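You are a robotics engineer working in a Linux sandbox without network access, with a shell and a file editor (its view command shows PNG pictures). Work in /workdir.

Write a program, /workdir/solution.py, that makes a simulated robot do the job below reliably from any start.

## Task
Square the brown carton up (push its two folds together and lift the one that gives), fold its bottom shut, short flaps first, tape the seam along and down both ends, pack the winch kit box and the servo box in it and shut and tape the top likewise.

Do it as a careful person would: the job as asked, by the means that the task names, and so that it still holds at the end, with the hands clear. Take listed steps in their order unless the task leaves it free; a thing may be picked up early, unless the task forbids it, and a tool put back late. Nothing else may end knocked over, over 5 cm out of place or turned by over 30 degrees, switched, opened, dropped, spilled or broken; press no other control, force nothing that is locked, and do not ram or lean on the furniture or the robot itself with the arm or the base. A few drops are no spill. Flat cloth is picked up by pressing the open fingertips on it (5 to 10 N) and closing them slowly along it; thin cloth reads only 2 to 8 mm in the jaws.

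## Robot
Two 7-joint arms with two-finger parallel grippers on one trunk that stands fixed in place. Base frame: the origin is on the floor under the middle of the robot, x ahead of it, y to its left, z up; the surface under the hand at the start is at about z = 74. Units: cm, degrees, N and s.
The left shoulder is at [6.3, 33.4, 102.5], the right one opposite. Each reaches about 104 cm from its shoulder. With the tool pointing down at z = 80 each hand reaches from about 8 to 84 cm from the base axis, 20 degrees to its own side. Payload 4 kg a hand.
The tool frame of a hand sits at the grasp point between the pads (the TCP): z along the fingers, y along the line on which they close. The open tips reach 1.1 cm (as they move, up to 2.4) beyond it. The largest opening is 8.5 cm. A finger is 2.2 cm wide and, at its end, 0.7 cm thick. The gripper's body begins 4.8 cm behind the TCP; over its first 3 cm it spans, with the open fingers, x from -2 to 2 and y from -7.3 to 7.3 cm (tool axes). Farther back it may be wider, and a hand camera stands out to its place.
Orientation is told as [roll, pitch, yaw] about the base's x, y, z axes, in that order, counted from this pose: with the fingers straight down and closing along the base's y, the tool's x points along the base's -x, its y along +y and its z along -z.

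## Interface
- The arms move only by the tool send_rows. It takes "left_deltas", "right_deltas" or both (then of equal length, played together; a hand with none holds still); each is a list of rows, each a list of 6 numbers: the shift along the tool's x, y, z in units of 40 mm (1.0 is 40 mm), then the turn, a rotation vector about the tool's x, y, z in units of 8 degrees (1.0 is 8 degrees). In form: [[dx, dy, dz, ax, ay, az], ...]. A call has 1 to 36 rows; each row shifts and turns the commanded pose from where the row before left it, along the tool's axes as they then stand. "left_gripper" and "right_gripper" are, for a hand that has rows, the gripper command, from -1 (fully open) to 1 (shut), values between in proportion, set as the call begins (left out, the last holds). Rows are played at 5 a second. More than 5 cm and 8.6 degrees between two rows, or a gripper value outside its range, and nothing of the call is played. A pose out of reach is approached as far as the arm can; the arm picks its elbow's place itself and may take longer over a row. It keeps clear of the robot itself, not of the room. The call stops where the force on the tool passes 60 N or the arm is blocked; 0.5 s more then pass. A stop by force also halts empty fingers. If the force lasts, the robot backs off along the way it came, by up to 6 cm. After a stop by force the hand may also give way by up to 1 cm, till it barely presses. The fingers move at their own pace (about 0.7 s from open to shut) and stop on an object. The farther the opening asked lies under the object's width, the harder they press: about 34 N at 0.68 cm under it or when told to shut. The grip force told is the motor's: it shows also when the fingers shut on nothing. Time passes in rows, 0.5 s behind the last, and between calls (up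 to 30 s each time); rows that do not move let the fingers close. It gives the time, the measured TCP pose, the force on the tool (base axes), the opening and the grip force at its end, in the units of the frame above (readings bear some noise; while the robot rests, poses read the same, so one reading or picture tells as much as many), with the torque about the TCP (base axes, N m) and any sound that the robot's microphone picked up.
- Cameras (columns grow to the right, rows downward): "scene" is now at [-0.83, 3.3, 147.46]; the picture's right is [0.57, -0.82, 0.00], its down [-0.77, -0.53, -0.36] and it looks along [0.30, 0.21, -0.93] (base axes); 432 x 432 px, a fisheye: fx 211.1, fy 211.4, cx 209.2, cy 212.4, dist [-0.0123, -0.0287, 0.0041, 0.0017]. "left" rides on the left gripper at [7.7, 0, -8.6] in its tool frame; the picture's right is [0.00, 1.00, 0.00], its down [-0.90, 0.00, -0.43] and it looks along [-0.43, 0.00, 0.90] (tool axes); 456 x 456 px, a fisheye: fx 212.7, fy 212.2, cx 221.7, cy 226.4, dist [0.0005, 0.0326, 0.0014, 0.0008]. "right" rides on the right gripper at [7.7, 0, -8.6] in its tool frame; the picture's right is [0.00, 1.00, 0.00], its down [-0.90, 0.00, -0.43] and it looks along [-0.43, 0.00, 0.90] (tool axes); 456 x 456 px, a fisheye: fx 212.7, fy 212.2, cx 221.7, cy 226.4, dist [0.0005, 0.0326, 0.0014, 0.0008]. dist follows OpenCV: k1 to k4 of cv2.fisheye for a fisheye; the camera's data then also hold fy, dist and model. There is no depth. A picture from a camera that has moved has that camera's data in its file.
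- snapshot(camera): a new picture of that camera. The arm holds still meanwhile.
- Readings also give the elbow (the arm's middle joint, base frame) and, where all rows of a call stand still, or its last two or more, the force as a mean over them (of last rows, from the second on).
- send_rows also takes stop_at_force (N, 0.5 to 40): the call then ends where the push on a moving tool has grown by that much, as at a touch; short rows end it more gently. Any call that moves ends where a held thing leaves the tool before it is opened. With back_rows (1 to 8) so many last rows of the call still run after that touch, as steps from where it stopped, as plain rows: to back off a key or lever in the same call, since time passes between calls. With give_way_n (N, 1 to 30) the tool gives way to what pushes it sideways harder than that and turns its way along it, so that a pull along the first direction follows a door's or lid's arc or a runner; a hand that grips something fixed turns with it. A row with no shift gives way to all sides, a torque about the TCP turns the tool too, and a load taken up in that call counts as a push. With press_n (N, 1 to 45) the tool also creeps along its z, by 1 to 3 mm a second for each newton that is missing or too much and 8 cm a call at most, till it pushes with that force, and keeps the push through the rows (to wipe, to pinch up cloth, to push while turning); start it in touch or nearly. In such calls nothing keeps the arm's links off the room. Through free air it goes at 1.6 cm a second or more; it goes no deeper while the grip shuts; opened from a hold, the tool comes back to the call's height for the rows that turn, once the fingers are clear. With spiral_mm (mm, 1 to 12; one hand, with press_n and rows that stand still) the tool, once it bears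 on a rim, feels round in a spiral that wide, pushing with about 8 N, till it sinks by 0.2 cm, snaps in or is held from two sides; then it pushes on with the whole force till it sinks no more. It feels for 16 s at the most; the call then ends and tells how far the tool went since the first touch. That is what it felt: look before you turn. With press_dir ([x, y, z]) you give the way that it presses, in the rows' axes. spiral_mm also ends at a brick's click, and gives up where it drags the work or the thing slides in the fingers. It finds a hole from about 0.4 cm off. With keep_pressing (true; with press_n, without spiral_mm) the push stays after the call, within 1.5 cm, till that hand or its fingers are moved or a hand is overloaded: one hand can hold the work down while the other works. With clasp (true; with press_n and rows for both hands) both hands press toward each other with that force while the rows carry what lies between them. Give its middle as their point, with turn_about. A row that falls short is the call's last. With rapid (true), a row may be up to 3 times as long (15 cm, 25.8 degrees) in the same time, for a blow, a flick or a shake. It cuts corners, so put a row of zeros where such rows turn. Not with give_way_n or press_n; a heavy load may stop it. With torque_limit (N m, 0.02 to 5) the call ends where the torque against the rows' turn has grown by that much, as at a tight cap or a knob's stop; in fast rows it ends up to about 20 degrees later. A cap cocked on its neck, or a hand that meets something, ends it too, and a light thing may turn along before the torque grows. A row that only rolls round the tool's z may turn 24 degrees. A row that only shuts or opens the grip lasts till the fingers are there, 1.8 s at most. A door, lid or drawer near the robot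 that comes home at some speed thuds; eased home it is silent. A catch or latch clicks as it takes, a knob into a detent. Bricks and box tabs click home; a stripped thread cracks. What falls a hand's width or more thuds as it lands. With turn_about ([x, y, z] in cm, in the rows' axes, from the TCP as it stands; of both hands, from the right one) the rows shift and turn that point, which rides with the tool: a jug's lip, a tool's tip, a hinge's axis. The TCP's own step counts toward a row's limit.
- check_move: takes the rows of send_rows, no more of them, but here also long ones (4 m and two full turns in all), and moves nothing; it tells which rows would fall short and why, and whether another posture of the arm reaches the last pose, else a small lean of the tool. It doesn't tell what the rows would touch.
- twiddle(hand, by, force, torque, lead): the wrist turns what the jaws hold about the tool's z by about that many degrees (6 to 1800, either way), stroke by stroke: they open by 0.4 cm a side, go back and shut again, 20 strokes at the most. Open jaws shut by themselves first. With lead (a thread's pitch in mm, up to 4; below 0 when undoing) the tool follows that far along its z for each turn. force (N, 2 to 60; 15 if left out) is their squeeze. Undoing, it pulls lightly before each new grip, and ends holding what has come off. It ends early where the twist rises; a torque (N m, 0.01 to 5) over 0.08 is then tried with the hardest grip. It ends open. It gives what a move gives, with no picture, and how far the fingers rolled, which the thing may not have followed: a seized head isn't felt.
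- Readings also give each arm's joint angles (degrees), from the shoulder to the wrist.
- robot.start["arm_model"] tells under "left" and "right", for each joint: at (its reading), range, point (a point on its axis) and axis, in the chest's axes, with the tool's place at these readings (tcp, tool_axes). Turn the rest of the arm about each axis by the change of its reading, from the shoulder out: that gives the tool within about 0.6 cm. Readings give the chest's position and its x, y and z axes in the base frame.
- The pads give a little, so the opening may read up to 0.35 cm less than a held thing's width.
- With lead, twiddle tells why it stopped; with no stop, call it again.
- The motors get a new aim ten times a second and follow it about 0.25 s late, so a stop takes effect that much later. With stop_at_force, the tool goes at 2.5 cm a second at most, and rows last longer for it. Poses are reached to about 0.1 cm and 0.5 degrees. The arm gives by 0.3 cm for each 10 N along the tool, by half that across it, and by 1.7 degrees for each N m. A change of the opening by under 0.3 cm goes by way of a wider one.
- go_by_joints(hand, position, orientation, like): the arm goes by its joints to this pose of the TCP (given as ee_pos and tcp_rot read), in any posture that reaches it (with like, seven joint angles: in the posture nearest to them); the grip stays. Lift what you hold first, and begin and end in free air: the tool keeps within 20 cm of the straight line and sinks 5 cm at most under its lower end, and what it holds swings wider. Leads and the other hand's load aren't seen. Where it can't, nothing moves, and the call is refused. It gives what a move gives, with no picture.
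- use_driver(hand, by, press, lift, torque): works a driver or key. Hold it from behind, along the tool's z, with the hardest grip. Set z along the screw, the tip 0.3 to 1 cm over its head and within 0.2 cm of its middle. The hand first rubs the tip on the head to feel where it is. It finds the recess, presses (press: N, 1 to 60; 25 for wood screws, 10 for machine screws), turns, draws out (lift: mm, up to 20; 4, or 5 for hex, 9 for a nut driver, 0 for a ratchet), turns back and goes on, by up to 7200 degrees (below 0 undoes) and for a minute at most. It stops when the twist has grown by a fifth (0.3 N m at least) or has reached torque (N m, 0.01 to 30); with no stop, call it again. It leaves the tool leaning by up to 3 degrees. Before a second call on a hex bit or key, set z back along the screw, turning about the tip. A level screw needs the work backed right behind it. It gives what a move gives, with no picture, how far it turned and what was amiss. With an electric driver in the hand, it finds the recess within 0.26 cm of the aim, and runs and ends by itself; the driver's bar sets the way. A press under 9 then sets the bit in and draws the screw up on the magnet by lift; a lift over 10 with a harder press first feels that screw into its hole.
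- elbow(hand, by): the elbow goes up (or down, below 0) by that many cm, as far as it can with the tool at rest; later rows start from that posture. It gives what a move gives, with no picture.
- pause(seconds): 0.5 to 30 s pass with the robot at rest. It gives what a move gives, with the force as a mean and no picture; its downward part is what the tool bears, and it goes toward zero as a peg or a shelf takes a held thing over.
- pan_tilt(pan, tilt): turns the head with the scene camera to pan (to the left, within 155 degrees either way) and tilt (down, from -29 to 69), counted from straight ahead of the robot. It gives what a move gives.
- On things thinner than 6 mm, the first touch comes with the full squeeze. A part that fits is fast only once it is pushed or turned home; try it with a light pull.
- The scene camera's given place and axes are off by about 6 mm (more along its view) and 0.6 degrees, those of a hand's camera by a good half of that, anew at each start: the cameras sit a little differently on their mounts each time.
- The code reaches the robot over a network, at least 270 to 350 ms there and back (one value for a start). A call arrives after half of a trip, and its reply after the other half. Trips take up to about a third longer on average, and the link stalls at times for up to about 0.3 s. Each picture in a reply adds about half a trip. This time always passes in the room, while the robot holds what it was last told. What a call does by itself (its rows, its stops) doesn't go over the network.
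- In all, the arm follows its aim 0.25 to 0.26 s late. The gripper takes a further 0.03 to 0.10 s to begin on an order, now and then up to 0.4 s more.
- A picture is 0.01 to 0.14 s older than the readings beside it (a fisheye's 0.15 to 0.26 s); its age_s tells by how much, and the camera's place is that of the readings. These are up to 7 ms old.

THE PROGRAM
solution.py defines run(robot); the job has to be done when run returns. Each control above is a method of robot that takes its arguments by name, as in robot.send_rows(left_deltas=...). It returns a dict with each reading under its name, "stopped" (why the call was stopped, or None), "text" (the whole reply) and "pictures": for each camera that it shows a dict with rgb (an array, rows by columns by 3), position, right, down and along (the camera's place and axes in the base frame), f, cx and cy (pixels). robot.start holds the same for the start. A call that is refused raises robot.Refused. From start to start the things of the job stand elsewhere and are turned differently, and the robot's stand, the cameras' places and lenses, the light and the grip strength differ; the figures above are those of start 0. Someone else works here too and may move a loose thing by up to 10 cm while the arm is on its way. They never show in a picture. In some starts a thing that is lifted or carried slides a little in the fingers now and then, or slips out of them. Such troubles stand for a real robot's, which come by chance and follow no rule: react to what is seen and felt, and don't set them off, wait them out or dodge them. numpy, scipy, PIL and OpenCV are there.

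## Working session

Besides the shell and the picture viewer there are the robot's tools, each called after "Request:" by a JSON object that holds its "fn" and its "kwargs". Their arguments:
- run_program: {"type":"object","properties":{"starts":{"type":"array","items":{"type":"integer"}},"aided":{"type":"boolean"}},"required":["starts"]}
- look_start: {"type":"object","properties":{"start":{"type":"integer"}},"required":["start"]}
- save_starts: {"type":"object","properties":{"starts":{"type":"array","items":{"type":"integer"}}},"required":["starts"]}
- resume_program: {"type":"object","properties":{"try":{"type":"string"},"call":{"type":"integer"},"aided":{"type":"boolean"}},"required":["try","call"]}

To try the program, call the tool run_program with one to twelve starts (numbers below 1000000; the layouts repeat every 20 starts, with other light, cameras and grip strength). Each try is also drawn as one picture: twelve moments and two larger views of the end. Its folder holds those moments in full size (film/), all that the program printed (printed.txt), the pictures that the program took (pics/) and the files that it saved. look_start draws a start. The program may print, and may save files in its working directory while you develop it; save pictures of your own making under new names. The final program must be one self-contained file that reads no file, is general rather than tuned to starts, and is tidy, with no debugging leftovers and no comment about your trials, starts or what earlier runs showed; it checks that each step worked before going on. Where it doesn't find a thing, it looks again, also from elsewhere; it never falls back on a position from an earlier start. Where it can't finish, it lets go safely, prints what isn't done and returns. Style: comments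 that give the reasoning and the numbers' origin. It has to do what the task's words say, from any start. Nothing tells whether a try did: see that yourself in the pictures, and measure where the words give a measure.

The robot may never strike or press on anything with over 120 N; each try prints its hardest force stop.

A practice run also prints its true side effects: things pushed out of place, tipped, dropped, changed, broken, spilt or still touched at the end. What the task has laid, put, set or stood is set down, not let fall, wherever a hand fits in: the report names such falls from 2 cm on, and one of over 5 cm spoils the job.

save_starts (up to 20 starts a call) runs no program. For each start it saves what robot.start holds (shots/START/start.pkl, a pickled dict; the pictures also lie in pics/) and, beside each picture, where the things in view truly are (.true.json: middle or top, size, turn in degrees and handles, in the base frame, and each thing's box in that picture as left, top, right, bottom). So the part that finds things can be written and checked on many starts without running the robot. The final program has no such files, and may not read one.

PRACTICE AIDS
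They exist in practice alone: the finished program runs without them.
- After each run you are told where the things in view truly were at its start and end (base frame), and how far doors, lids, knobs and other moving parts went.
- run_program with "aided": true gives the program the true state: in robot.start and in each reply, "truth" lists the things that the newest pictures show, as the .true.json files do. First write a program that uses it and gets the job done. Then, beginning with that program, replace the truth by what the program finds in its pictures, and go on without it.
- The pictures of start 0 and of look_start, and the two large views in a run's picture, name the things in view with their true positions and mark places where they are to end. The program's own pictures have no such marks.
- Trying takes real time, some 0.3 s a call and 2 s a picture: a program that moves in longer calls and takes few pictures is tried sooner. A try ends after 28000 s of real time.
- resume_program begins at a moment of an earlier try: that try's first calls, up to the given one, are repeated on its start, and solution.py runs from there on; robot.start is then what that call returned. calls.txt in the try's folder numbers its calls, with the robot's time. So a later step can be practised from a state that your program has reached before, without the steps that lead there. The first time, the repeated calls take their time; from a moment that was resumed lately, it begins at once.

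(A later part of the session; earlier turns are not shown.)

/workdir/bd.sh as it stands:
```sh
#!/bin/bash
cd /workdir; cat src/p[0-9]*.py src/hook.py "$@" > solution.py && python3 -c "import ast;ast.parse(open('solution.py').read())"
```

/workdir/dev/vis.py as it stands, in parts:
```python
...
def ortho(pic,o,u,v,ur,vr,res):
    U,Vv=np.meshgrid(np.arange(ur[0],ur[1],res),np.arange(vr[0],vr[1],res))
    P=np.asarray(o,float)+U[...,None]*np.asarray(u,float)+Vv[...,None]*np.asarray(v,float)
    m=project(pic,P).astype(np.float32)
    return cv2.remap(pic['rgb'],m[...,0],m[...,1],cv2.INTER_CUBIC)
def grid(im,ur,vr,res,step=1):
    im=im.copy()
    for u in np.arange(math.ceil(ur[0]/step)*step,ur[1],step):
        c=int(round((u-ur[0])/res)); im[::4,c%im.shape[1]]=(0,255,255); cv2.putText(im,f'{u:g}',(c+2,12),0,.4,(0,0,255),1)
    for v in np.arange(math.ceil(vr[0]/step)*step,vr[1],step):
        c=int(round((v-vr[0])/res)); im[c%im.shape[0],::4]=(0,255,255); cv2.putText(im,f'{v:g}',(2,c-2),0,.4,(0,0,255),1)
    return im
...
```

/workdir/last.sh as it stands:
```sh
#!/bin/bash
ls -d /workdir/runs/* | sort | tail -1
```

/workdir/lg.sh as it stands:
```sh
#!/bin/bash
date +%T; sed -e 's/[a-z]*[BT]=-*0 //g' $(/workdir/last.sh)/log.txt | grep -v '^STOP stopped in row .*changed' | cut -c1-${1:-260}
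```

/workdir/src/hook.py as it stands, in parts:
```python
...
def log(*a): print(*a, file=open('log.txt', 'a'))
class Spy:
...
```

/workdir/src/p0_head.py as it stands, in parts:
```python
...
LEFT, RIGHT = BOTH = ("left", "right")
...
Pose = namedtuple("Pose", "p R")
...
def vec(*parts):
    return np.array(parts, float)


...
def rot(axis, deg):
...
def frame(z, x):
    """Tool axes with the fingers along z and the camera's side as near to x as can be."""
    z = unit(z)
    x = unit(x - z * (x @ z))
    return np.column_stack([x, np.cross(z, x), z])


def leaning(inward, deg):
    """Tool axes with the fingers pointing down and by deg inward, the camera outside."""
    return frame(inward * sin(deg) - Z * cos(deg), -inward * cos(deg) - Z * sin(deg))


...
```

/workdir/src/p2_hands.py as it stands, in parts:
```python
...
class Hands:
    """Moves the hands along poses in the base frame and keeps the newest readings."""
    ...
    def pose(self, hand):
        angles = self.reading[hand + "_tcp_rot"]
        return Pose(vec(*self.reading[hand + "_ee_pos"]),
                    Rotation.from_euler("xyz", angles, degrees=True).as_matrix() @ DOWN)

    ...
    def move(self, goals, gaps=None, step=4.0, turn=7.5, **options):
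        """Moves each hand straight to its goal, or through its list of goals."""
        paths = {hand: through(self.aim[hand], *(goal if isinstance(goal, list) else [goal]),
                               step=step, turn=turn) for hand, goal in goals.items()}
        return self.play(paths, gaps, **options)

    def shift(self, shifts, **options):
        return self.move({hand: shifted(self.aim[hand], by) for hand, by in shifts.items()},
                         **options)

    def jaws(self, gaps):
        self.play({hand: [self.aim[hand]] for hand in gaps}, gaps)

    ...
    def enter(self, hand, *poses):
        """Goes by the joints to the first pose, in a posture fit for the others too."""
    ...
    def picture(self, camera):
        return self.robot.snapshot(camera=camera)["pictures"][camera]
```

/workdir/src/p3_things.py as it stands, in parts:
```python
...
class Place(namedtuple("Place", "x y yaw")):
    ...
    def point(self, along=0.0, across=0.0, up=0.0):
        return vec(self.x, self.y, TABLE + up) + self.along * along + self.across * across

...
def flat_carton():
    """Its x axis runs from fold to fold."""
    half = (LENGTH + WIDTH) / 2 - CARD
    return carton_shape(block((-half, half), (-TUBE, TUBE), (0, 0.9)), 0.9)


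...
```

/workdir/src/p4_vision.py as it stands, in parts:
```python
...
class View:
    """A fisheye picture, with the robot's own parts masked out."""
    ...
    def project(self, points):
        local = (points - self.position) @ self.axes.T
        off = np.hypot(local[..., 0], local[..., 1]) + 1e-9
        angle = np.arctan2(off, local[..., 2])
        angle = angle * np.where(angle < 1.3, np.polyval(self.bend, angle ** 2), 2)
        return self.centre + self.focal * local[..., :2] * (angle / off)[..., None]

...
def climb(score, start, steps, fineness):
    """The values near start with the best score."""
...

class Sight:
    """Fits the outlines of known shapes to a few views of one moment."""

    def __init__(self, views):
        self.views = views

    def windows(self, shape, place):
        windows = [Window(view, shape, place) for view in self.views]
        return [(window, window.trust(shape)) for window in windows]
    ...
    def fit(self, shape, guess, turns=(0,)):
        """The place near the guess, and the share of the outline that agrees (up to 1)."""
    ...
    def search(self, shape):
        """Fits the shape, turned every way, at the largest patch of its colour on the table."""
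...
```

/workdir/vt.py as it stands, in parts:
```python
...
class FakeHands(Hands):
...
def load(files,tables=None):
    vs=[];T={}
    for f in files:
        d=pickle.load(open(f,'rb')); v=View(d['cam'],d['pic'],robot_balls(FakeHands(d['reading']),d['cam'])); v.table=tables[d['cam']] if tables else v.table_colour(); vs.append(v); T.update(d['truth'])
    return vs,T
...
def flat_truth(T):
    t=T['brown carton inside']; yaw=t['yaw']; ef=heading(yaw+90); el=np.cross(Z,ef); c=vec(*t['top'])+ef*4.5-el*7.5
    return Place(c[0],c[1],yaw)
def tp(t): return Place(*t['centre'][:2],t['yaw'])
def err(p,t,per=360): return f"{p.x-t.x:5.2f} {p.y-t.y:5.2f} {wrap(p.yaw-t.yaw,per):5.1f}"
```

View /workdir/tmp/a.png

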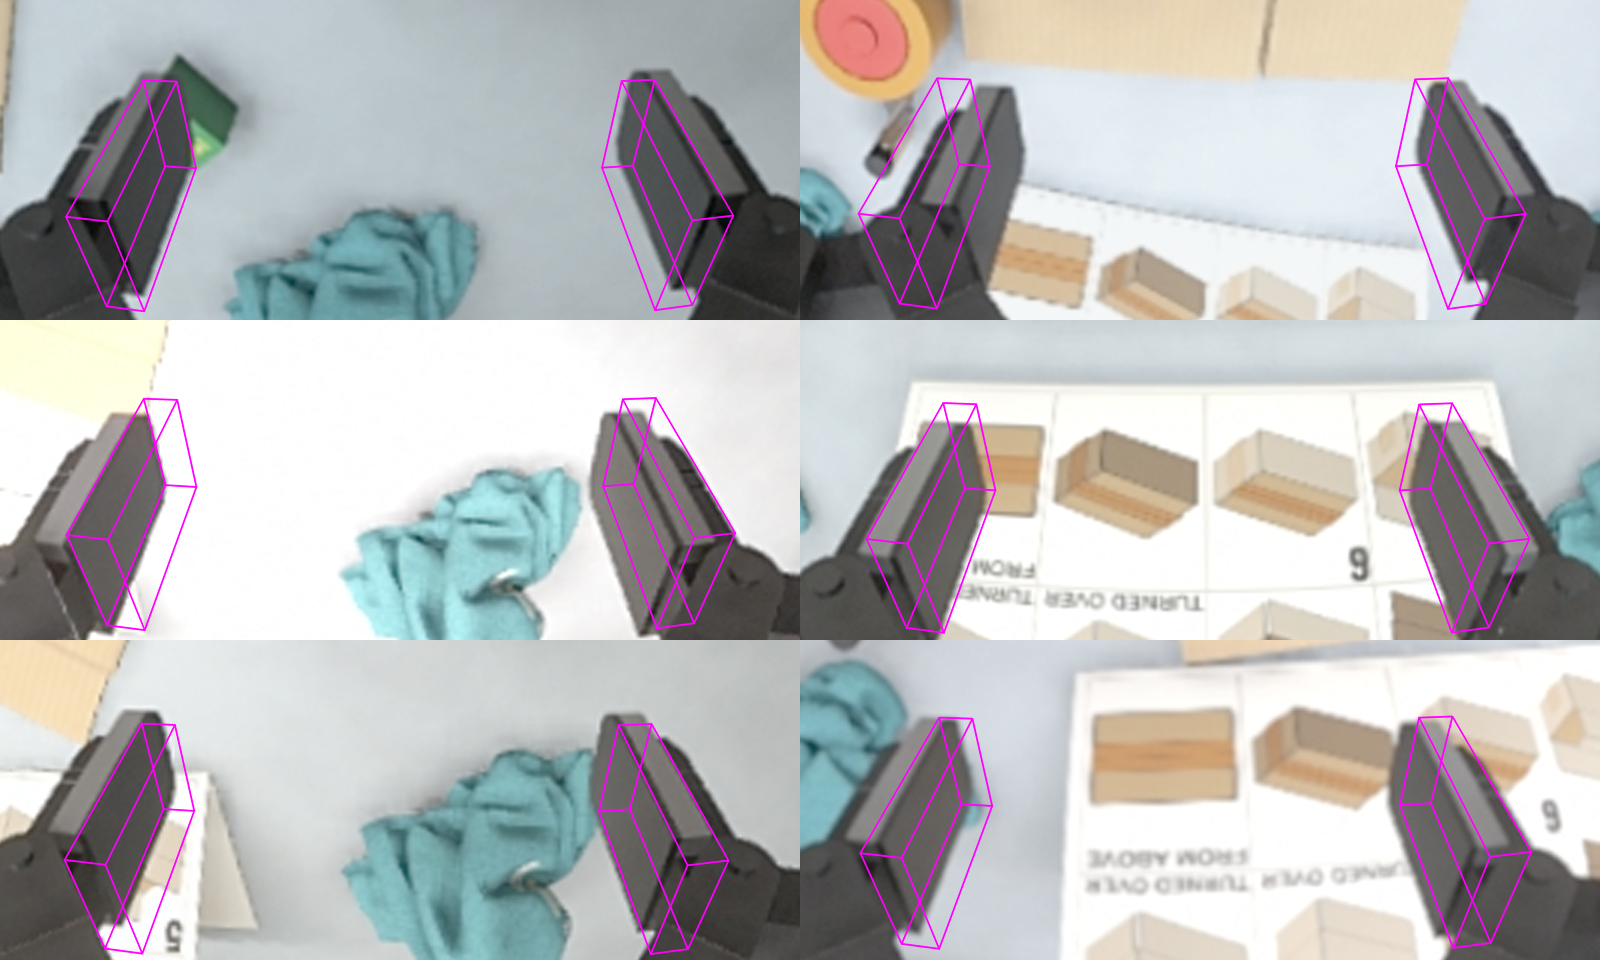

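```bash
cd /workdir; python3 - <<'E'
s=open('src/p4_vision.py').read()
s=s.replace('''class Sight:''','''def mounting_error(sightings):
    """How far a hand's camera sits from its given place, in tool axes.

    sightings are (view, tool pose) pairs with the fingers open. Their outline is known,
    so the error is the shift that lays it on the edge from black to bright.
    """
    corners = np.array([[1.1, 4.95, 0.3], [1.1, 4.95, 1.1], [1.1, 4.25, 1.1],
                        [-1.1, 4.25, 1.1], [-1.1, 4.25, -1.6]])
    edge = np.vstack([np.linspace(a, b, 8)[1:-1] for a, b in zip(corners, corners[1:])])
    edges = np.stack([edge, edge * [1, -1, 1]]).reshape(2, 4, 6, 3)
    lights = [cv2.GaussianBlur(np.log(np.clip(view.rgb.max(axis=2), 55, 170), dtype=np.float32),
                               (0, 0), 1.2) for view, _ in sightings]

    def contrast(error):
        total = 0.0
        for (view, tool), light in zip(sightings, lights):
            pixels = view.project((edges - error) @ tool.R.T + tool.p)
            run = pixels[:, :, -1:] - pixels[:, :, :1]
            out = run[..., ::-1] * vec(-1, 1) * vec(1, -1)[:, None, None, None]
            out *= 2 / np.linalg.norm(out, axis=-1, keepdims=True)
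            for sign in (1, -1):
                spots = (pixels + sign * out).reshape(8, 6, 2).astype(np.float32)
                total += sign * cv2.remap(light, spots, None, cv2.INTER_LINEAR).sum()
        return total

    coarse = max(itertools.product(np.arange(-0.9, 1, 0.2), repeat=3), key=contrast)
    return climb(contrast, coarse, (0.1, 0.1, 0.1), 0.1)


class Sight:''')
open('src/p4_vision.py','w').write(s)
E
cat > tmp/t3.py <<'E'
exec(open('/workdir/vt.py').read())
E={}
for n in range(20):
    st=pickle.load(open(f'shots/{n}/start.pkl','rb')); H=FakeHands(st); t0=time.time()
    for c in BOTH: E[n,c]=mounting_error([(View(c,st['pictures'][c],[]),H.pose(c))])
    s=f"{n} {E[n,LEFT]} {E[n,RIGHT]} {time.time()-t0:.1f}"
    for f in sorted(glob.glob(f'runs/047_start{n}/v00[56]*')):
        d=pickle.load(open(f,'rb')); s+=str(mounting_error([(View(d['cam'],d['pic'],[]),FakeHands(d['reading']).pose(d['cam']))]))
    print(s)
A=np.array(list(E.values())); print(A.mean(0),A.std(0),A.std(0)/40**.5)
for d in sorted(glob.glob('runs/047_*')):
    fs=sorted(glob.glob(d+'/v*survey*')); vs,T=load(fs); n=int(d[14:]); s=d[9:].ljust(8)
    for v,f in zip(vs[1:],fs[1:]): v.position=v.position+FakeHands(pickle.load(open(f,'rb'))['reading']).pose(v.camera).R@E[n,v.camera]
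    S=Sight(vs)
    for sh,tr,per in ((flat_carton(),flat_truth(T),180),(GUN,tp(T['red tape gun']),360),(WINCH.shape,tp(T['winch kit box']),180),(SERVO.shape,tp(T['servo box']),180)):
        p,q=S.search(sh); s+=f"| {err(p,tr,per)} q{q:.2f} "
    print(s)
E
python3 tmp/t3.py
```

```text
0 [-0.39 -0.12  0.24] [-0.02  0.18  0.12] 0.6[-0.25 -0.21  0.15][ 0.39  0.33 -0.39]
1 [-0.03  0.34  0.32] [-0.15 -0.19  0.39] 0.5[ 0.42  0.07 -0.24][ 0.27 -0.07 -0.08]
2 [-0.27 -0.28  0.67] [-0.16 -0.62  1.04] 0.5
3 [-0.29  0.1   0.2 ] [ 0.43 -0.64 -0.48] 0.6[-0.05  0.04 -0.18][ 0.85 -0.32 -0.96]
4 [ 0.49 -0.06 -0.24] [-0.31 -0.08  0.19] 0.6
5 [ 0.16 -0.19  0.08] [ 0.27 -0.45 -0.02] 0.6
6 [-0.05  0.48  0.51] [-0.29  0.11  0.24] 0.6[ 0.31  0.14 -0.18][ 0.51  0.5  -0.84]
7 [-0.77 -0.1   0.71] [-0.08  0.58 -0.05] 0.6
8 [0.02 0.04 0.29] [ 0.36 -0.12  0.46] 0.6
9 [ 0.76  0.18 -0.21] [-0.01  0.04  0.65] 0.8
10 [ 0.18 -0.01 -0.21] [0.04 0.29 0.3 ] 0.6[ 0.15 -0.11 -0.26][ 0.25  0.51 -0.15]
11 [-0.01  0.    0.31] [-0.03  0.01  0.61] 0.4
12 [ 0.04 -0.11 -0.28] [0.07 0.18 0.92] 0.6
13 [-0.31  0.31 -0.  ] [-0.07  0.2   0.99] 0.6[ 0.02  0.19 -0.32][0.36 0.49 0.5 ]
14 [-0.07  0.13 -0.32] [-0.1   0.06 -0.1 ] 0.5
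15 [0.08 0.22 0.33] [-0.04  0.33  0.09] 0.5[ 0.32  0.1  -0.12][ 0.26  0.7  -0.35]
16 [-0.27 -0.16  0.48] [ 0.34 -0.14  0.1 ] 0.3
17 [0.05 0.11 0.33] [ 0.03 -0.29  0.39] 0.5
18 [ 0.07 -0.1   0.34] [ 0.13  0.21 -0.38] 0.5[ 0.31 -0.32  0.02][ 0.34  0.44 -0.76]
19 [-0.29 -0.22  0.27] [0.21 0.08 0.68] 0.5
[-0.01  0.01  0.25] [0.27 0.26 0.37] [0.04 0.04 0.06]
start0  |  0.06 -0.10   0.2 q0.93 |  0.09 -0.11  -0.1 q0.81 | -0.05  0.05   2.1 q0.42 |  0.43  0.24  -2.5 q0.51 
start1  | -0.11  0.19  -0.6 q0.91 |  0.04  0.32   0.2 q0.77 |  0.85  0.62  -1.3 q0.57 |  0.23  0.27  -0.5 q0.57 
start10 | -0.03 -0.08  -0.6 q0.89 |  0.12 -0.22  -0.3 q0.77 |  0.63  0.00  -0.8 q0.30 |  1.06  0.03  -3.1 q0.44 
start13 |  0.29  0.07   0.5 q0.91 |  0.26 -0.20   0.0 q0.77 |  0.89  0.49   0.3 q0.33 |  0.13 -0.19   1.6 q0.58 
start15 |  0.35 -0.10  -0.0 q0.92 |  0.16  0.05  -0.9 q0.76 | -0.27 -0.24  -2.7 q0.40 |  0.46  0.24  -1.5 q0.53 
start18 |  0.09  0.21  -0.2 q0.85 | -0.03 -0.15   0.6 q0.71 |  0.10  0.73  -1.1 q0.29 | -0.04  0.20  -2.2 q0.30 
start3  |  0.31 -0.05  -0.5 q0.94 |  0.28  0.06   0.7 q0.77 |  0.07  0.13   1.5 q0.41 | -0.10  0.39  -0.3 q0.56 
start6  |  0.08  0.27   0.5 q0.90 | -0.10  0.02  -0.3 q0.73 |  0.11  0.70  -1.2 q0.45 |  0.11  0.89  -1.8 q0.37 
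```

```bash
cd /workdir; python3 - <<'E'
s=open('src/p4_vision.py').read()
a=s.index("def mounting_error"); b=s.index("class Sight:")
s=s[:a]+'''def mounting_error(view, tool):
    """How far a hand's camera sits from its given place, in tool axes.

    The outline of the open fingertips is known (2.2 by 0.7 cm, ending 1.1 beyond the TCP),
    so the error is the shift that lays this outline on the edge from black to bright.
    """
    corners = np.array([[1.1, 4.95, 0.3], [1.1, 4.95, 1.1], [1.1, 4.25, 1.1],
                        [-1.1, 4.25, 1.1], [-1.1, 4.25, -1.6]])
    sides = np.array([np.linspace(a, b, 8)[1:-1] for a, b in zip(corners, corners[1:])])
    sides = np.vstack([sides, (sides * [1, -1, 1])[:, ::-1]])
    light = cv2.GaussianBlur(view.rgb.max(axis=2).astype(np.float32), (0, 0), 1.2)

    def contrast(error):
        pixels = view.project((sides - error) @ tool.R.T + tool.p)
        out = (pixels[:, -1:] - pixels[:, :1])[..., ::-1] * [-1, 1]
        out *= 2 / np.linalg.norm(out, axis=-1, keepdims=True)
        outside, inside = (cv2.remap(light, spots.astype(np.float32), None, cv2.INTER_LINEAR)
                           for spots in (pixels + out, pixels - out))
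        return np.mean((outside - inside) / (40 + np.maximum(inside, 50)))

    coarse = max(itertools.product(np.arange(-0.9, 1, 0.2), repeat=3), key=contrast)
    return climb(contrast, coarse, (0.1, 0.1, 0.1), 0.1)


'''+s[b:]
open('src/p4_vision.py','w').write(s)
s=open('tmp/t3.py').read()
s=s.replace("mounting_error([(View(c,st['pictures'][c],[]),H.pose(c))])","mounting_error(View(c,st['pictures'][c],[]),H.pose(c))")
a=s.index("    for f in sorted(glob.glob(f'runs"); b=s.index("A=np")
s=s[:a]+s[b:]
s=s.replace("print(A.mean(0)","print(np.corrcoef(A.T)[0,2],A.mean(0)")
s=s.replace("    S=Sight(vs)\n","    S=Sight(vs); p,q=S.search(flat_carton()); a,_=Sight(vs[1:]).fit(flat_carton(),p); b,_=Sight(vs[:1]).fit(flat_carton(),p); vs[0].position+=a.point()-b.point(); s+=str((a.point()-b.point())[:2])\n")
open('tmp/t3.py','w').write(s)
E
python3 tmp/t3.py; sed -i 's|return np.mean((outside - inside) / (40 + np.maximum(inside, 50)))|return np.mean(outside - inside)|' src/p4_vision.py; python3 tmp/t3.py
```

```text
-0.3923811821365975 [-0.02  0.    0.26] [0.27 0.26 0.37] [0.04 0.04 0.06]
start0  [-0.11  0.17]|  0.08 -0.03   0.5 q0.92 |  0.03 -0.07  -0.1 q0.81 | -0.10  0.04   2.0 q0.41 |  0.44  0.36  -3.6 q0.50 
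start1  [-1.18 -0.2 ]| -0.24  0.10  -0.5 q0.93 | -0.09  0.30   0.3 q0.80 |  0.06  0.50  -1.8 q0.61 |  0.12  0.29  -0.8 q0.64 
start10 [-1.42  0.33]| -0.22  0.06  -0.7 q0.92 |  0.00 -0.21  -0.3 q0.79 | -0.06  0.11  -0.9 q0.36 | -0.01  0.41  -1.1 q0.58 
start13 [-1.28  0.04]|  0.01  0.05   1.1 q0.92 |  0.22 -0.21   0.2 q0.80 |  0.32  0.84   0.2 q0.32 |  0.00 -0.08  -1.4 q0.61 
start15 [-0.09  0.84]|  0.35  0.11  -0.1 q0.93 |  0.17  0.11  -0.5 q0.77 | -0.16 -0.06  -1.9 q0.39 |  0.41  0.49   0.6 q0.52 
start18 [-0.36 -1.08]| -0.08  0.04   0.3 q0.85 | -0.02 -0.13   0.7 q0.76 | -0.26 -0.28  -1.3 q0.34 | -0.11 -0.30  -0.5 q0.36 
start3  [-0.38  0.54]|  0.26  0.02  -0.4 q0.95 |  0.32  0.06   0.6 q0.80 | -0.05  0.34   1.9 q0.41 | -0.08  0.50  -0.9 q0.56 
start6  [ 0.5  -0.98]|  0.17  0.10  -0.2 q0.91 | -0.09 -0.08  -0.3 q0.76 |  0.17  0.30  -0.0 q0.47 |  0.30  0.30  -1.6 q0.39 
-0.4376821926394194 [-0.02  0.    0.23] [0.27 0.26 0.39] [0.04 0.04 0.06]
start0  [-0.17  0.08]|  0.01 -0.03   0.4 q0.93 |  0.09 -0.11  -0.3 q0.82 | -0.07  0.10   1.6 q0.42 |  0.39  0.29  -3.1 q0.51 
start1  [-1.19 -0.11]| -0.22  0.11  -0.5 q0.93 | -0.10  0.31   0.2 q0.80 |  0.05  0.57  -1.2 q0.61 |  0.11  0.29  -0.6 q0.63 
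start10 [-1.47  0.38]| -0.24  0.08  -0.4 q0.92 | -0.01 -0.22  -0.3 q0.79 | -0.02  0.20  -1.1 q0.36 | -0.03  0.45  -0.5 q0.58 
start13 [-1.22  0.09]|  0.02  0.02   0.7 q0.93 |  0.21 -0.22  -0.1 q0.80 |  0.31  0.90   0.5 q0.33 |  0.07 -0.07  -1.6 q0.61 
start15 [-0.1   0.82]|  0.32  0.05   0.0 q0.93 |  0.17  0.09  -0.4 q0.78 | -0.27 -0.03  -1.6 q0.40 |  0.42  0.49   1.0 q0.52 
start18 [-0.27 -1.18]| -0.01 -0.06  -0.1 q0.85 | -0.04 -0.12   0.8 q0.77 | -0.10 -0.38  -0.8 q0.34 | -0.13 -0.35  -1.8 q0.36 
start3  [-0.35  0.47]|  0.25 -0.03  -0.6 q0.95 |  0.28  0.07   0.8 q0.81 |  0.04  0.31   1.5 q0.41 | -0.09  0.48  -0.9 q0.57 
start6  [ 0.49 -0.94]|  0.29  0.13  -0.4 q0.91 | -0.06 -0.08  -0.2 q0.77 |  0.17  0.30   0.0 q0.47 |  0.31  0.30  -1.4 q0.38 
```

```bash
cd /workdir; python3 - <<'E'
s=open('src/p4_vision.py').read()
s=s.replace("[[1.1, 4.95, 0.3], [1.1, 4.95, 1.1], [1.1, 4.25, 1.1],\n                        [-1.1, 4.25, 1.1], [-1.1, 4.25, -1.6]]","[[1.1, 4.95, 0.1], [1.1, 4.95, 0.9], [1.1, 4.25, 0.9],\n                        [-1.1, 4.25, 0.9], [-1.1, 4.25, -1.8]]")
s=s.replace("(2.2 by 0.7 cm, ending 1.1 beyond the TCP),\n    so the error","(2.2 by 0.7 cm; their rounded end shows 0.9\n    beyond the TCP), so the error")
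open('src/p4_vision.py','w').write(s)
E
cat dev/e10.py | tail -8; for r in 013 014 016 018 021; do echo == $r; sed -e 's/[a-z]*[BT]=-*0 //g' runs/${r}_start12/log.txt | cut -c1-190 | head -34; done; cat dev/e14.py | head -30
```

```text
def run(robot):
    b=Bot(robot)
    T=things(robot.start['truth'])
    c=V(*T['brown carton']['centre']); c[2]=74; yaw=T['brown carton']['yaw']
    ef=rot(Z,yaw+90)@X; el=np.cross(Z,ef)
    b.call('pan_tilt',pan=-12,tilt=55)
    square(b,c,el)
== 013
enter right [(19, 21, [-23, 15, -28, 106, 10, 61, -104])]
enter left [(30, 38, [15, 28, -24, 88, 5, 62, -123])]
[at] #7 L [46.2, 5.8, 76.5] F[0.1, 1.1, 3.6] g0.01 R [42.7, -34.5, 76.6] F[-0.8, -0.9, -0.2] g0.0
STOP stopped in row 7 (right hand): the force on the tool changed by as muc
[up] #9 L [46.5, 7.4, 76.5] F[1.7, 22.9, 4.4] g0.01 R [42.8, -31.4, 79.2] F[-2.0, -24.9, 3.3] g0.0
[up] #10 L [46.4, 6.5, 76.5] F[0.9, 8.6, 1.5] g0.01 R [42.8, -31.9, 82.1] F[-0.7, -7.0, 0.7] g0.0
<u> backW=159 leftW=21 | [45.1, -5.9, 74.4] yaw -95.0 tilt 1
C -35.18828880128685 6.398574249550762
[45] #11 L [46.1, 3.6, 76.5] F[0.8, 4.0, -1.6] g0.01 R [43.2, -30.9, 88.1] F[0.0, -3.6, 0.5] g0.0
<a45> backW=138 leftW=42 | [44.9, -8.9, 74.8] yaw -94.0 tilt 3
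[70] #12 L [45.9, 1.4, 76.5] F[0.4, 2.8, -0.6] g0.01 R [43.2, -27.6, 91.6] F[0.4, -1.9, 1.3] g0.0
<a70> backW=112 leftW=68 | [44.7, -11.2, 74.6] yaw -95.0 tilt 2
[90] #13 L [45.7, -0.2, 76.7] F[0.0, 1.3, -1.2] g0.01 R [43.6, -23.9, 92.3] F[-0.8, -2.8, 0.3] g0.0
<a90> backW=89 leftW=91 | [44.5, -13.4, 74.7] yaw -95.0 tilt 1
[110] #14 L [45.7, -1.2, 76.6] F[0.3, 0.6, 0.3] g0.01 R [44.0, -20.6, 91.7] F[-0.8, 0.3, 7.6] g0.0
<a110> backW=75 leftW=105 | [44.4, -15.2, 74.2] yaw -95.0 tilt 0
STOP stopped in row 3 (right hand): the force on the tool changed by as muc
[down] #15 L [45.7, -1.2, 76.6] F[0.4, -0.1, -0.5] g0.01 R [44.0, -20.5, 91.7] F[0.7, -0.2, 3.2] g0.0
<d1> backW=75 leftW=105 | [44.4, -15.2, 74.2] yaw -95.0 tilt 0
[120] #16 L [46.0, 2.8, 78.1] F[0.7, -0.4, 0.4] g0.01 R [44.2, -17.9, 90.7] F[0.9, 3.5, 11.3] g0.0
<d2> backW=64 leftW=116 rightW=116 | [44.4, -15.2, 74.2] yaw -95.0 tilt 0
LAG right 3.1 [40.9, 51.4, -7.8, 77.0, 31.5, 91.4, -154.9] 
[over] #18 L [47.1, 13.0, 90.7] F[-0.8, 0.2, 1.0] g0.01 R [44.6, -14.1, 87.7] F[2.6, -13.4, 46.7] g0.0
<d3> backW=45 leftW=135 rightW=135 | [44.4, -15.7, 74.2] yaw -95.0 tilt 0
STOP stopped in row 3 (right hand): the force on the tool passed its limit 
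[off] #20 L [47.1, 13.0, 90.6] F[0.9, -0.1, -0.5] g0.01 R [44.0, -22.2, 90.8] F[-0.6, 1.6, 3.6] g0.0
<d4> backW=66 leftW=114 rightW=114 | [44.3, -18.9, 74.2] yaw -94.0 tilt 0
== 014
STOP stopped in row 14 (right hand): the force on the tool changed by as mu
[over] #2 L [47.2, 13.0, 90.1] F[-1.2, -0.4, 0.2] g0.03 R [44.4, -14.6, 87.6] F[1.2, 2.0, 3.0] g0.02
<d3> backW=45 leftW=135 rightW=135 | [44.4, -14.9, 74.2] yaw -95.0 tilt 0
[120] #3 L [47.2, 13.0, 90.1] F[-0.3, -0.2, 0.8] g0.03 R [44.3, -17.2, 89.5] F[-0.1, 0.0, 1.1] g0.02
<> backW=56 leftW=124 rightW=124 | [44.5, -15.0, 74.2] yaw -95.0 tilt 0
[105] #4 L [47.2, 13.0, 90.1] F[0.0, 1.0, 0.9] g0.03 R [44.0, -20.8, 91.2] F[0.1, 1.5, 4.8] g0.02
<> backW=72 leftW=108 | [44.4, -15.1, 74.2] yaw -95.0 tilt 0
[off] #5 L [47.2, 13.0, 90.1] F[-0.2, 0.0, 0.8] g0.03 R [43.6, -23.8, 92.1] F[0.6, 0.0, 0.7] g0.02
<> backW=84 leftW=96 | [44.4, -15.1, 74.2] yaw -95.0 tilt 0
[off] #6 L [47.2, 13.0, 90.1] F[0.3, -0.4, -0.8] g0.03 R [43.5, -26.7, 92.4] F[0.7, -0.2, 0.5] g0.02
<> backW=94 leftW=86 | [44.4, -15.1, 74.2] yaw -95.0 tilt 0
[off] #7 L [47.2, 13.0, 90.1] F[-0.4, -0.3, -0.3] g0.03 R [43.1, -29.7, 92.8] F[0.3, 0.1, 1.5] g0.02
<> backW=94 leftW=86 | [44.4, -15.1, 74.2] yaw -95.0 tilt 0
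[off] #8 L [47.2, 13.0, 90.1] F[0.0, 0.3, 0.0] g0.03 R [42.6, -34.8, 94.7] F[-0.2, -1.4, -0.3] g0.02
<d4> backW=94 leftW=86 | [44.4, -15.1, 74.2] yaw -95.0 tilt 0
<> backW=94 leftW=86 | [44.4, -15.1, 74.2] yaw -95.0 tilt 0
== 016
enter right [(31, 24, [-50, 38, -16, 105, 134, -86, -36])]
enter left [(32, 34, [-10, 38, -21, 109, 109, -63, -40])]
STOP stopped in row 5 (left hand): the force on the tool changed by as much
[touch] #8 L [45.5, -2.0, 82.5] F[-0.3, -0.2, 0.0] g5.0 R [43.2, -29.3, 82.4] F[0.8, 0.2, 0.6] g4.97
<q0> backW=94 leftW=86 rightW=86 | [44.4, -15.1, 74.2] yaw -95.0 tilt 0
["left joints allow a turn about the tool's z of: [250.0, -160.0]", "right joints allow a turn about the tool's z of: [180.0, -230.0]"]
[clasp] #9 L [45.6, -2.1, 82.5] F[0.2, 8.4, 1.3] g5.04 R [43.2, -29.3, 82.4] F[-1.3, -8.9, 2.0] g5.0
<> backW=94 leftW=86 rightW=86 | [44.4, -15.1, 74.2] yaw -95.0 tilt 0
["left joints allow a turn about the tool's z of: [330.0, -70.0]", "right joints allow a turn about the tool's z of: [90.0, -320.0]"]
[turned] #10 L [45.9, 0.7, 87.6] F[0.0, 7.3, -1.1] g5.04 q[-10, 69, -16, 106, 100, -76, -98] R [43.5, -26.0, 87.5] F[-0.6, -7.9, -0.2] g5.0 q[-35, 67, 0, 107, 119, -93, -95]
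<q1> backW=90 leftW=90 rightW=90 | [37.2, -12.0, 87.6] yaw -95.0 tilt 90
["left joints allow a turn about the tool's z of: [330.0, -70.0]", "right joints allow a turn about the tool's z of: [90.0, -320.0]"]
[down] #11 L [45.9, 0.7, 86.6] F[-0.5, 7.9, 2.0] g5.04 R [43.4, -26.0, 86.5] F[-1.2, -8.3, 2.3] g5.04
<q2> backW=90 leftW=90 rightW=90 | [37.2, -12.0, 86.6] yaw -95.0 tilt 90
[off] #12 L [46.1, 3.2, 86.6] F[-0.1, 0.1, 0.0] g5.0 R [43.1, -28.5, 86.4] F[-0.4, 0.0, -0.3] g4.97
<q3> backW=90 leftW=90 rightW=90 | [37.1, -12.0, 86.6] yaw -95.0 tilt 90
<end> backW=90 leftW=90 rightW=90 | [37.1, -12.0, 86.6] yaw -95.0 tilt 90
== 018
enter left [(31, 32, [-14, 53, -98, 79, -133, -85, 22])]
enter right [(32, 32, [-43, 13, -42, 95, -12, 75, -91])]
30 [0.28, 4.7, 0.23] [-0.16, -4.21, 0.06]
<f30> backW=91 leftB=28 leftW=89 rightB=30 rightW=89 | [37.3, -12.0, 86.6] yaw -96.0 tilt 90
60 [0.06, 3.04, 1.96] [-0.35, -1.51, 2.51]
<f60> backW=91 leftB=58 leftW=89 rightB=59 rightW=89 | [37.3, -12.0, 86.6] yaw -95.0 tilt 90
90 [0.39, 1.61, 4.12] [-0.04, -1.75, 3.5]
<f90> backW=91 frontT=1 leftB=85 leftW=89 rightB=86 rightW=89 | [37.2, -12.0, 86.6] yaw -95.0 tilt 90
0 [-0.01, 0.13, -0.15] [0.31, 0.13, -0.03]
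<f0> backW=91 frontT=1 leftB=46 leftW=89 rightB=46 rightW=89 | [37.2, -12.0, 86.6] yaw -95.0 tilt 90
110 [1.3, -0.22, 3.55] [0.05, 0.08, 3.8]
<f110> backW=91 frontT=1 leftB=109 leftW=89 rightB=106 rightW=89 | [37.2, -12.0, 86.6] yaw -95.0 tilt 90
0 [-0.06, 0.1, 0.0] [-0.15, -0.18, 0.0]
<f0> backW=92 frontT=1 leftB=60 leftW=88 rightB=58 rightW=88 | [37.2, -11.9, 86.6] yaw -95.0 tilt 90
135 [0.39, -1.16, 3.3] [-0.16, 0.88, 3.24]
<f135> backW=92 frontT=1 leftB=135 leftW=88 rightB=132 rightW=88 | [37.2, -11.8, 86.6] yaw -95.0 tilt 90
0 [-0.13, 0.13, -0.17] [-0.02, -0.06, 0.04]
<f0> backW=92 frontT=1 leftB=75 leftW=88 rightB=73 rightW=88 | [37.2, -11.8, 86.6] yaw -95.0 tilt 90
== 021
[] #2 L [45.6, -5.4, 90.0] F[-1.6, -0.7, 2.5] g0.03 R [44.4, -20.0, 89.9] F[1.5, 1.1, 2.6] g0.02
<> backT=1 backW=93 frontT=1 leftB=144 leftW=87 rightB=142 rightW=87 | [37.3, -11.8, 86.6] yaw -95.0 tilt 90
<> backT=1 backW=92 frontT=1 leftB=81 leftW=88 rightB=80 rightW=88 | [37.3, -11.8, 86.6] yaw -95.0 tilt 90
[] #4 L [45.5, -5.0, 89.6] F[-0.4, -0.6, 2.4] g0.03 R [44.2, -20.3, 89.5] F[0.3, 1.5, 3.3] g0.02
<> backT=1 backW=93 frontT=1 leftB=151 leftW=87 rightB=148 rightW=87 | [37.3, -11.8, 86.6] yaw -95.0 tilt 90
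<> backT=1 backW=93 frontT=1 leftB=87 leftW=87 rightB=85 rightW=87 | [37.3, -11.8, 86.6] yaw -95.0 tilt 90
[] #6 L [45.5, -4.5, 89.1] F[-0.2, -2.0, 2.3] g0.03 R [44.2, -20.9, 89.1] F[-1.6, 1.8, 1.4] g0.02
<> backT=1 backW=93 frontT=1 leftB=159 leftW=87 rightB=158 rightW=87 | [37.2, -11.7, 86.6] yaw -95.0 tilt 90
<> backT=1 backW=93 frontT=1 leftB=95 leftW=87 rightB=96 rightW=87 | [37.2, -11.7, 86.6] yaw -96.0 tilt 90
[] #8 L [45.6, -4.0, 88.7] F[-0.4, -2.5, 2.3] g0.03 R [44.3, -21.6, 88.7] F[-1.6, 1.5, 1.6] g0.02
<> backT=1 backW=93 frontT=1 leftB=166 leftW=87 rightB=166 rightW=87 | [37.2, -11.6, 86.6] yaw -95.0 tilt 90
<> backT=1 backW=93 frontT=1 leftB=102 leftW=87 rightB=102 rightW=87 | [37.2, -11.6, 86.6] yaw -96.0 tilt 90
def run(robot):
    b=Bot(robot)
    ef=rot(Z,-5)@X; el=np.cross(Z,ef)
    c=V(44.75,-12.65,91.35); S={'left':1,'right':-1}
    P=lambda h,f,cl=0:flap_pose(c+S[h]*el*11.15,-S[h]*el,f,5.5,clear=cl)
    b.play({h:[b.cmd[h]] for h in S},{h:1 for h in S})
    for h in S:
        p,R=P(h,0,2); b.enter(h,(p+Z*8,R),(p,R),P(h,90),P(h,135))
    b.play({h:b.line(h,P(h,0,2),P(h,0,.3),step=2) for h in S})
    f0=0
    for f1 in (30,60,90,0,110,0,135,0):
        fs=np.arange(f0,f1+.1*np.sign(f1-f0),5*np.sign(f1-f0))
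        b.play({h:[P(h,f) for f in fs]+[P(h,f1)]*4 for h in S}); log(f1,b.last['left_mean force'],b.last['right_mean force']); state(b,f'f{f1}'); f0=f1
```

```bash
cd /workdir; cat > src/x_cam.py <<'E'
def run(robot):
    r=Spy(robot); h=Hands(r); r.tag='cam'
    h.enter(RIGHT,Pose(vec(45,-14,100),frame(-Z,X)))
    h.enter(LEFT,Pose(vec(48,9,105),leaning(-Y,62)))
    h.picture('left'); h.jaws({RIGHT:5.5}); h.picture('left')
    h.move({RIGHT:Pose(vec(45,-14,100),frame(-Z,Y))}); h.picture('left')
E
./bd.sh src/x_cam.py
```

```text
(no output)
```

Request:
{"fn": "run_program", "kwargs": {"starts": [11]}}

```text
start 11: the program ran to its end; ended at 28 s after 7 calls; force stops 0; side effects: none; picture: runs/048_start11/film.png
truly, at the start (base frame, cm): brown carton middle [49.5, -6.0, 74.2], turned -90.0 degrees; winch kit box middle [44.1, 12.8, 76.2], turned 60.0 degrees; brown carton inside top [45.0, -6.0, 81.8], turned -90.0 degrees; servo box middle [62.6, 25.0, 75.8], turned 70.0 degrees; brown carton back wall middle [49.5, -21.0, 75.1], turned to 178.0 degrees (shut 90.0, open 0.0); brown carton back top flap middle [58.4, -21.0, 75.1], turned to 0.0 degrees (shut 90.0, open 0.0); brown carton front top flap middle [58.4, -6.0, 74.2], turned to 0.0 degrees (shut 90.0, open 0.0); brown carton left wall middle [49.5, -2.5, 74.8], turned to 2.0 degrees (shut 90.0, open 0.0); brown carton left top flap middle [58.0, -2.5, 74.8], turned to 0.0 degrees (shut 90.0, open 0.0); brown carton back bottom flap middle [40.6, -21.0, 75.1], turned to 0.0 degrees (shut 90.0, open 0.0); carton leaflet middle [77.5, -13.5, 87.3], turned -90.0 degrees; brown carton front bottom flap middle [40.6, -6.0, 74.2], turned to 0.0 degrees (shut 90.0, open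 0.0); brown carton left bottom flap middle [41.0, -2.5, 74.8], turned to 0.0 degrees (shut 90.0, open 0.0); teal club t-shirt middle [80.1, 28.2, 77.8]; red tape gun middle [50.5, -46.4, 76.9], turned 0.0 degrees
truly, at the end (base frame, cm): brown carton middle [49.5, -6.0, 74.2], turned -90.0 degrees; winch kit box middle [44.1, 12.8, 76.2], turned 60.0 degrees; brown carton inside top [45.0, -6.0, 81.8], turned -90.0 degrees; servo box middle [62.6, 25.0, 75.8], turned 70.0 degrees; brown carton back bottom flap middle [40.6, -21.0, 75.1], turned to 0.0 degrees (shut 90.0, open 0.0); brown carton back wall middle [49.5, -21.0, 75.1], turned to 178.0 degrees (shut 90.0, open 0.0); brown carton front bottom flap middle [40.6, -6.0, 74.2], turned to 0.0 degrees (shut 90.0, open 0.0); brown carton left bottom flap middle [41.0, -2.5, 74.8], turned to 0.0 degrees (shut 90.0, open 0.0); brown carton left wall middle [49.5, -2.5, 74.8], turned to 2.0 degrees (shut 90.0, open 0.0); brown carton back top flap middle [58.4, -21.0, 75.1], turned to 0.0 degrees (shut 90.0, open 0.0); brown carton front top flap middle [58.4, -6.0, 74.2], turned to 0.0 degrees (shut 90.0, open 0.0); brown carton left top flap middle [58.0, -2.5, 74.8], turned to 0.0 degrees (shut 90.0, open 0.0); carton leaflet middle [77.5, -13.5, 87.3], turned -90.0 degrees; red tape gun middle [50.5, -46.4, 76.9], turned 0.0 degrees
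truly, parts that move: brown carton back wall turns from 90 (shut) to 0 (open) degrees: 178 at the start, 178 to 178 on the way, 178 at the end; brown carton back top flap turns from 90 (shut) to 0 (open) degrees: 0 at the start, 0 to 0 on the way, 0 at the end; brown carton front top flap turns from 90 (shut) to 0 (open) degrees: 0 at the start, 0 to 0 on the way, 0 at the end; brown carton left wall turns from 90 (shut) to 0 (open) degrees: 2 at the start, 2 to 2 on the way, 2 at the end; brown carton left top flap turns from 90 (shut) to 0 (open) degrees: 0 at the start, 0 to 0 on the way, 0 at the end; brown carton back bottom flap turns from 90 (shut) to 0 (open) degrees: 0 at the start, 0 to 0 on the way, 0 at the end; brown carton front bottom flap turns from 90 (shut) to 0 (open) degrees: 0 at the start, 0 to 0 on the way, 0 at the end; brown carton left bottom flap turns from 90 (shut) to 0 (open) degrees: 0 at the start, 0 to 0 on the way, 0 at the end
```

```bash
cd /workdir; cat > tmp/t4.py <<'E'
exec(open('/workdir/vt.py').read())
sys.path.insert(0,'dev'); import vis
fs=sorted(glob.glob(sorted(glob.glob('runs/*'))[-1]+'/v*')); ims=[]
for f,u in ((fs[1],X),(fs[2],X)):
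    d=pickle.load(open(f,'rb')); P=FakeHands(d['reading']).pose(RIGHT)
    ims.append(vis.grid(vis.gam(vis.ortho(d['pic'],P.p,u,-Z,(-12,14),(-22,4),.035),.5),(-12,14),(-22,4),.035,2))
Image.fromarray(np.hstack(ims)).save('tmp/a.png')
E
python3 tmp/t4.py
```

```text
(no output)
```

View /workdir/tmp/a.png

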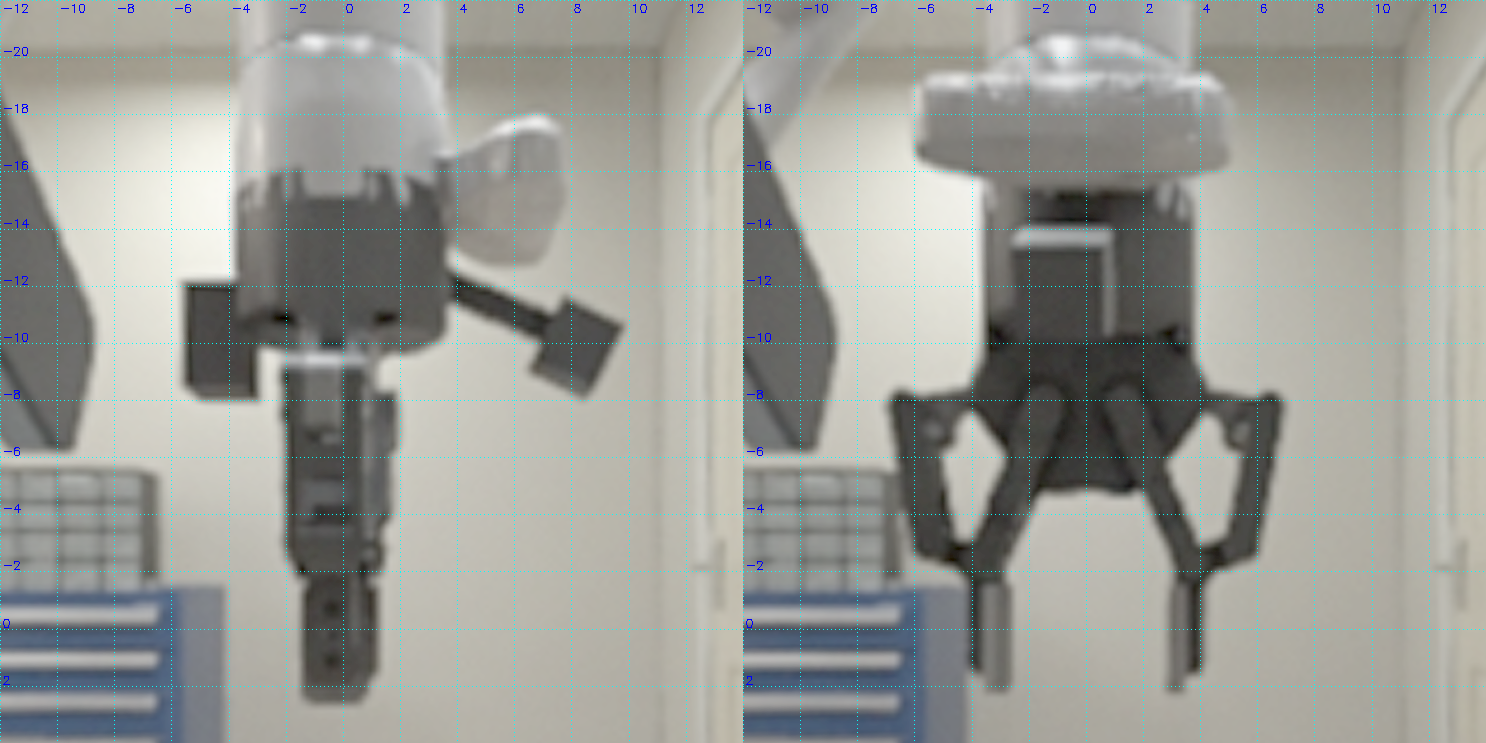

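```bash
cd /workdir
cat > src/x_cam.py <<'E'
def run(robot):
    r=Spy(robot); h=Hands(r); r.tag='cam'
    h.jaws({LEFT:0,RIGHT:0})
    # camera lowest / back block lowest, over the winch box edge and the table
    h.enter(RIGHT,Pose(vec(45,-45,108),leaning(Y,20)))
    h.enter(LEFT,Pose(vec(49,-25,95),leaning(-Y,70)))
    h.move({LEFT:Pose(vec(49,-25,83),leaning(-Y,70))})
    h.move({LEFT:Pose(vec(49,-25,77),leaning(-Y,70))},step=.3,stop_at_force=3); h.picture('scene')
    h.shift({LEFT:Z*15})
    R=leaning(-Y,75)@rot(Z,180)
    h.enter(LEFT,Pose(vec(49,-25,95),R))
    h.move({LEFT:Pose(vec(49,-25,82),R)})
    h.move({LEFT:Pose(vec(49,-25,76),R)},step=.3,stop_at_force=3); h.picture('scene')
E
./bd.sh src/x_cam.py
```

```text
(no output)
```

Request:
{"fn": "run_program", "kwargs": {"starts": [11], "aided": true}}

```text
start 11: the program ran to its end; ended at 47 s after 11 calls; force stops 0; side effects: carton back is still touched; picture: runs/049_start11/film.png
truly, at the start (base frame, cm): brown carton middle [49.5, -6.0, 74.2], turned -90.0 degrees; winch kit box middle [44.1, 12.8, 76.2], turned 60.0 degrees; brown carton inside top [45.0, -6.0, 81.8], turned -90.0 degrees; servo box middle [62.6, 25.0, 75.8], turned 70.0 degrees; brown carton back wall middle [49.5, -21.0, 75.1], turned to 178.0 degrees (shut 90.0, open 0.0); brown carton back top flap middle [58.4, -21.0, 75.1], turned to 0.0 degrees (shut 90.0, open 0.0); brown carton front top flap middle [58.4, -6.0, 74.2], turned to 0.0 degrees (shut 90.0, open 0.0); brown carton left wall middle [49.5, -2.5, 74.8], turned to 2.0 degrees (shut 90.0, open 0.0); brown carton left top flap middle [58.0, -2.5, 74.8], turned to 0.0 degrees (shut 90.0, open 0.0); brown carton back bottom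 flap middle [40.6, -21.0, 75.1], turned to 0.0 degrees (shut 90.0, open 0.0); carton leaflet middle [77.5, -13.5, 87.3], turned -90.0 degrees; brown carton front bottom flap middle [40.6, -6.0, 74.2], turned to 0.0 degrees (shut 90.0, open 0.0); brown carton left bottom flap middle [41.0, -2.5, 74.8], turned to 0.0 degrees (shut 90.0, open 0.0); teal club t-shirt middle [80.1, 28.2, 77.8]; red tape gun middle [50.5, -46.4, 76.9], turned 0.0 degrees
truly, at the end (base frame, cm): brown carton middle [49.5, -6.0, 74.2], turned -90.0 degrees; winch kit box middle [44.1, 12.8, 76.2], turned 60.0 degrees; brown carton inside top [45.0, -6.0, 81.8], turned -90.0 degrees; servo box middle [62.6, 25.0, 75.8], turned 70.0 degrees; brown carton right wall middle [49.5, -24.5, 74.4], turned to 2.0 degrees (shut 90.0, open 0.0); brown carton back wall middle [49.5, -21.0, 75.1], turned to 178.0 degrees (shut 90.0, open 0.0); brown carton back bottom flap middle [40.6, -21.0, 75.1], turned to 0.0 degrees (shut 90.0, open 0.0); brown carton back top flap middle [58.4, -21.0, 75.1], turned to 0.0 degrees (shut 90.0, open 0.0); brown carton front bottom flap middle [40.6, -6.0, 74.2], turned to 0.0 degrees (shut 90.0, open 0.0); red tape gun middle [50.5, -46.4, 76.9], turned 0.0 degrees; brown carton front top flap middle [58.4, -6.0, 74.2], turned to 0.0 degrees (shut 90.0, open 0.0); brown carton left wall middle [49.5, -2.5, 74.8], turned to 2.0 degrees (shut 90.0, open 0.0); brown carton left bottom flap middle [41.0, -2.5, 74.8], turned to 0.0 degrees (shut 90.0, open 0.0); brown carton left top flap middle [58.0, -2.5, 74.8], turned to 0.0 degrees (shut 90.0, open 0.0); carton leaflet middle [77.5, -13.5, 87.3], turned -90.0 degrees
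truly, parts that move: brown carton back wall turns from 90 (shut) to 0 (open) degrees: 178 at the start, 178 to 178 on the way, 178 at the end; brown carton back top flap turns from 90 (shut) to 0 (open) degrees: 0 at the start, 0 to 0 on the way, 0 at the end; brown carton front top flap turns from 90 (shut) to 0 (open) degrees: 0 at the start, 0 to 0 on the way, 0 at the end; brown carton left wall turns from 90 (shut) to 0 (open) degrees: 2 at the start, 2 to 2 on the way, 2 at the end; brown carton left top flap turns from 90 (shut) to 0 (open) degrees: 0 at the start, 0 to 0 on the way, 0 at the end; brown carton back bottom flap turns from 90 (shut) to 0 (open) degrees: 0 at the start, 0 to 0 on the way, 0 at the end; brown carton front bottom flap turns from 90 (shut) to 0 (open) degrees: 0 at the start, 0 to 0 on the way, 0 at the end; brown carton left bottom flap turns from 90 (shut) to 0 (open) degrees: 0 at the start, 0 to 0 on the way, 0 at the end
```

```bash
cd /workdir; cat $(./last.sh)/log.txt
```

```text
  #1 2s send1  L[48.0,25.4,99.1] F[0.7,0.4,-0.4] g0.0 q[-19,25,-42,93,18,69,153] R[52.5,-14.2,102.7] F[0.6,0.5,0.3] g0.0 q[2,32,-36,73,18,81,144] 
  #2 13s go_b0  R[45.0,-45.0,108.0] F[0.1,-0.9,0.2] g0.0 q[-50,22,-30,79,-7,89,-68] 
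  #3 24s go_b0  L[49.0,-25.0,95.0] F[0.2,-0.2,0.5] g0.0 q[11,57,-40,90,-87,27,-37] 
  #4 25s send3  L[48.9,-25.0,83.1] F[0.0,-0.4,-0.2] g0.0 q[12,72,-39,89,-97,28,-16] 
  #5 28s send21 stop_at_force=3 L[48.9,-25.0,80.7] F[-1.2,0.5,1.0] g0.0 q[12,74,-38,88,-98,29,-14] !! stopped in row 11 (left hand): the force on the tool changed by as much as was asked; the commanded pose now lies on the row's line, as far along as the tool got
  #7 30s send4  L[49.0,-25.0,95.7] F[0.0,0.4,0.1] g0.0 q[12,56,-40,90,-86,28,-39] 
  #8 41s go_b0  L[49.0,-25.0,95.0] F[-0.2,-0.1,0.0] g0.0 q[-1,75,-69,91,-68,7,144] 
  #9 42s send4  L[49.0,-25.1,82.1] F[-0.2,-0.5,0.1] g0.0 q[-1,95,-71,88,-58,5,152] 
  #10 46s send21 stop_at_force=3 L[49.0,-25.0,78.2] F[-0.5,0.3,0.5] g0.0 q[-1,99,-70,85,-55,6,153] !! stopped in row 15 (left hand): the force on the tool changed by as much as was asked; the commanded pose now lies on the row's line, as far along as the tool got
```

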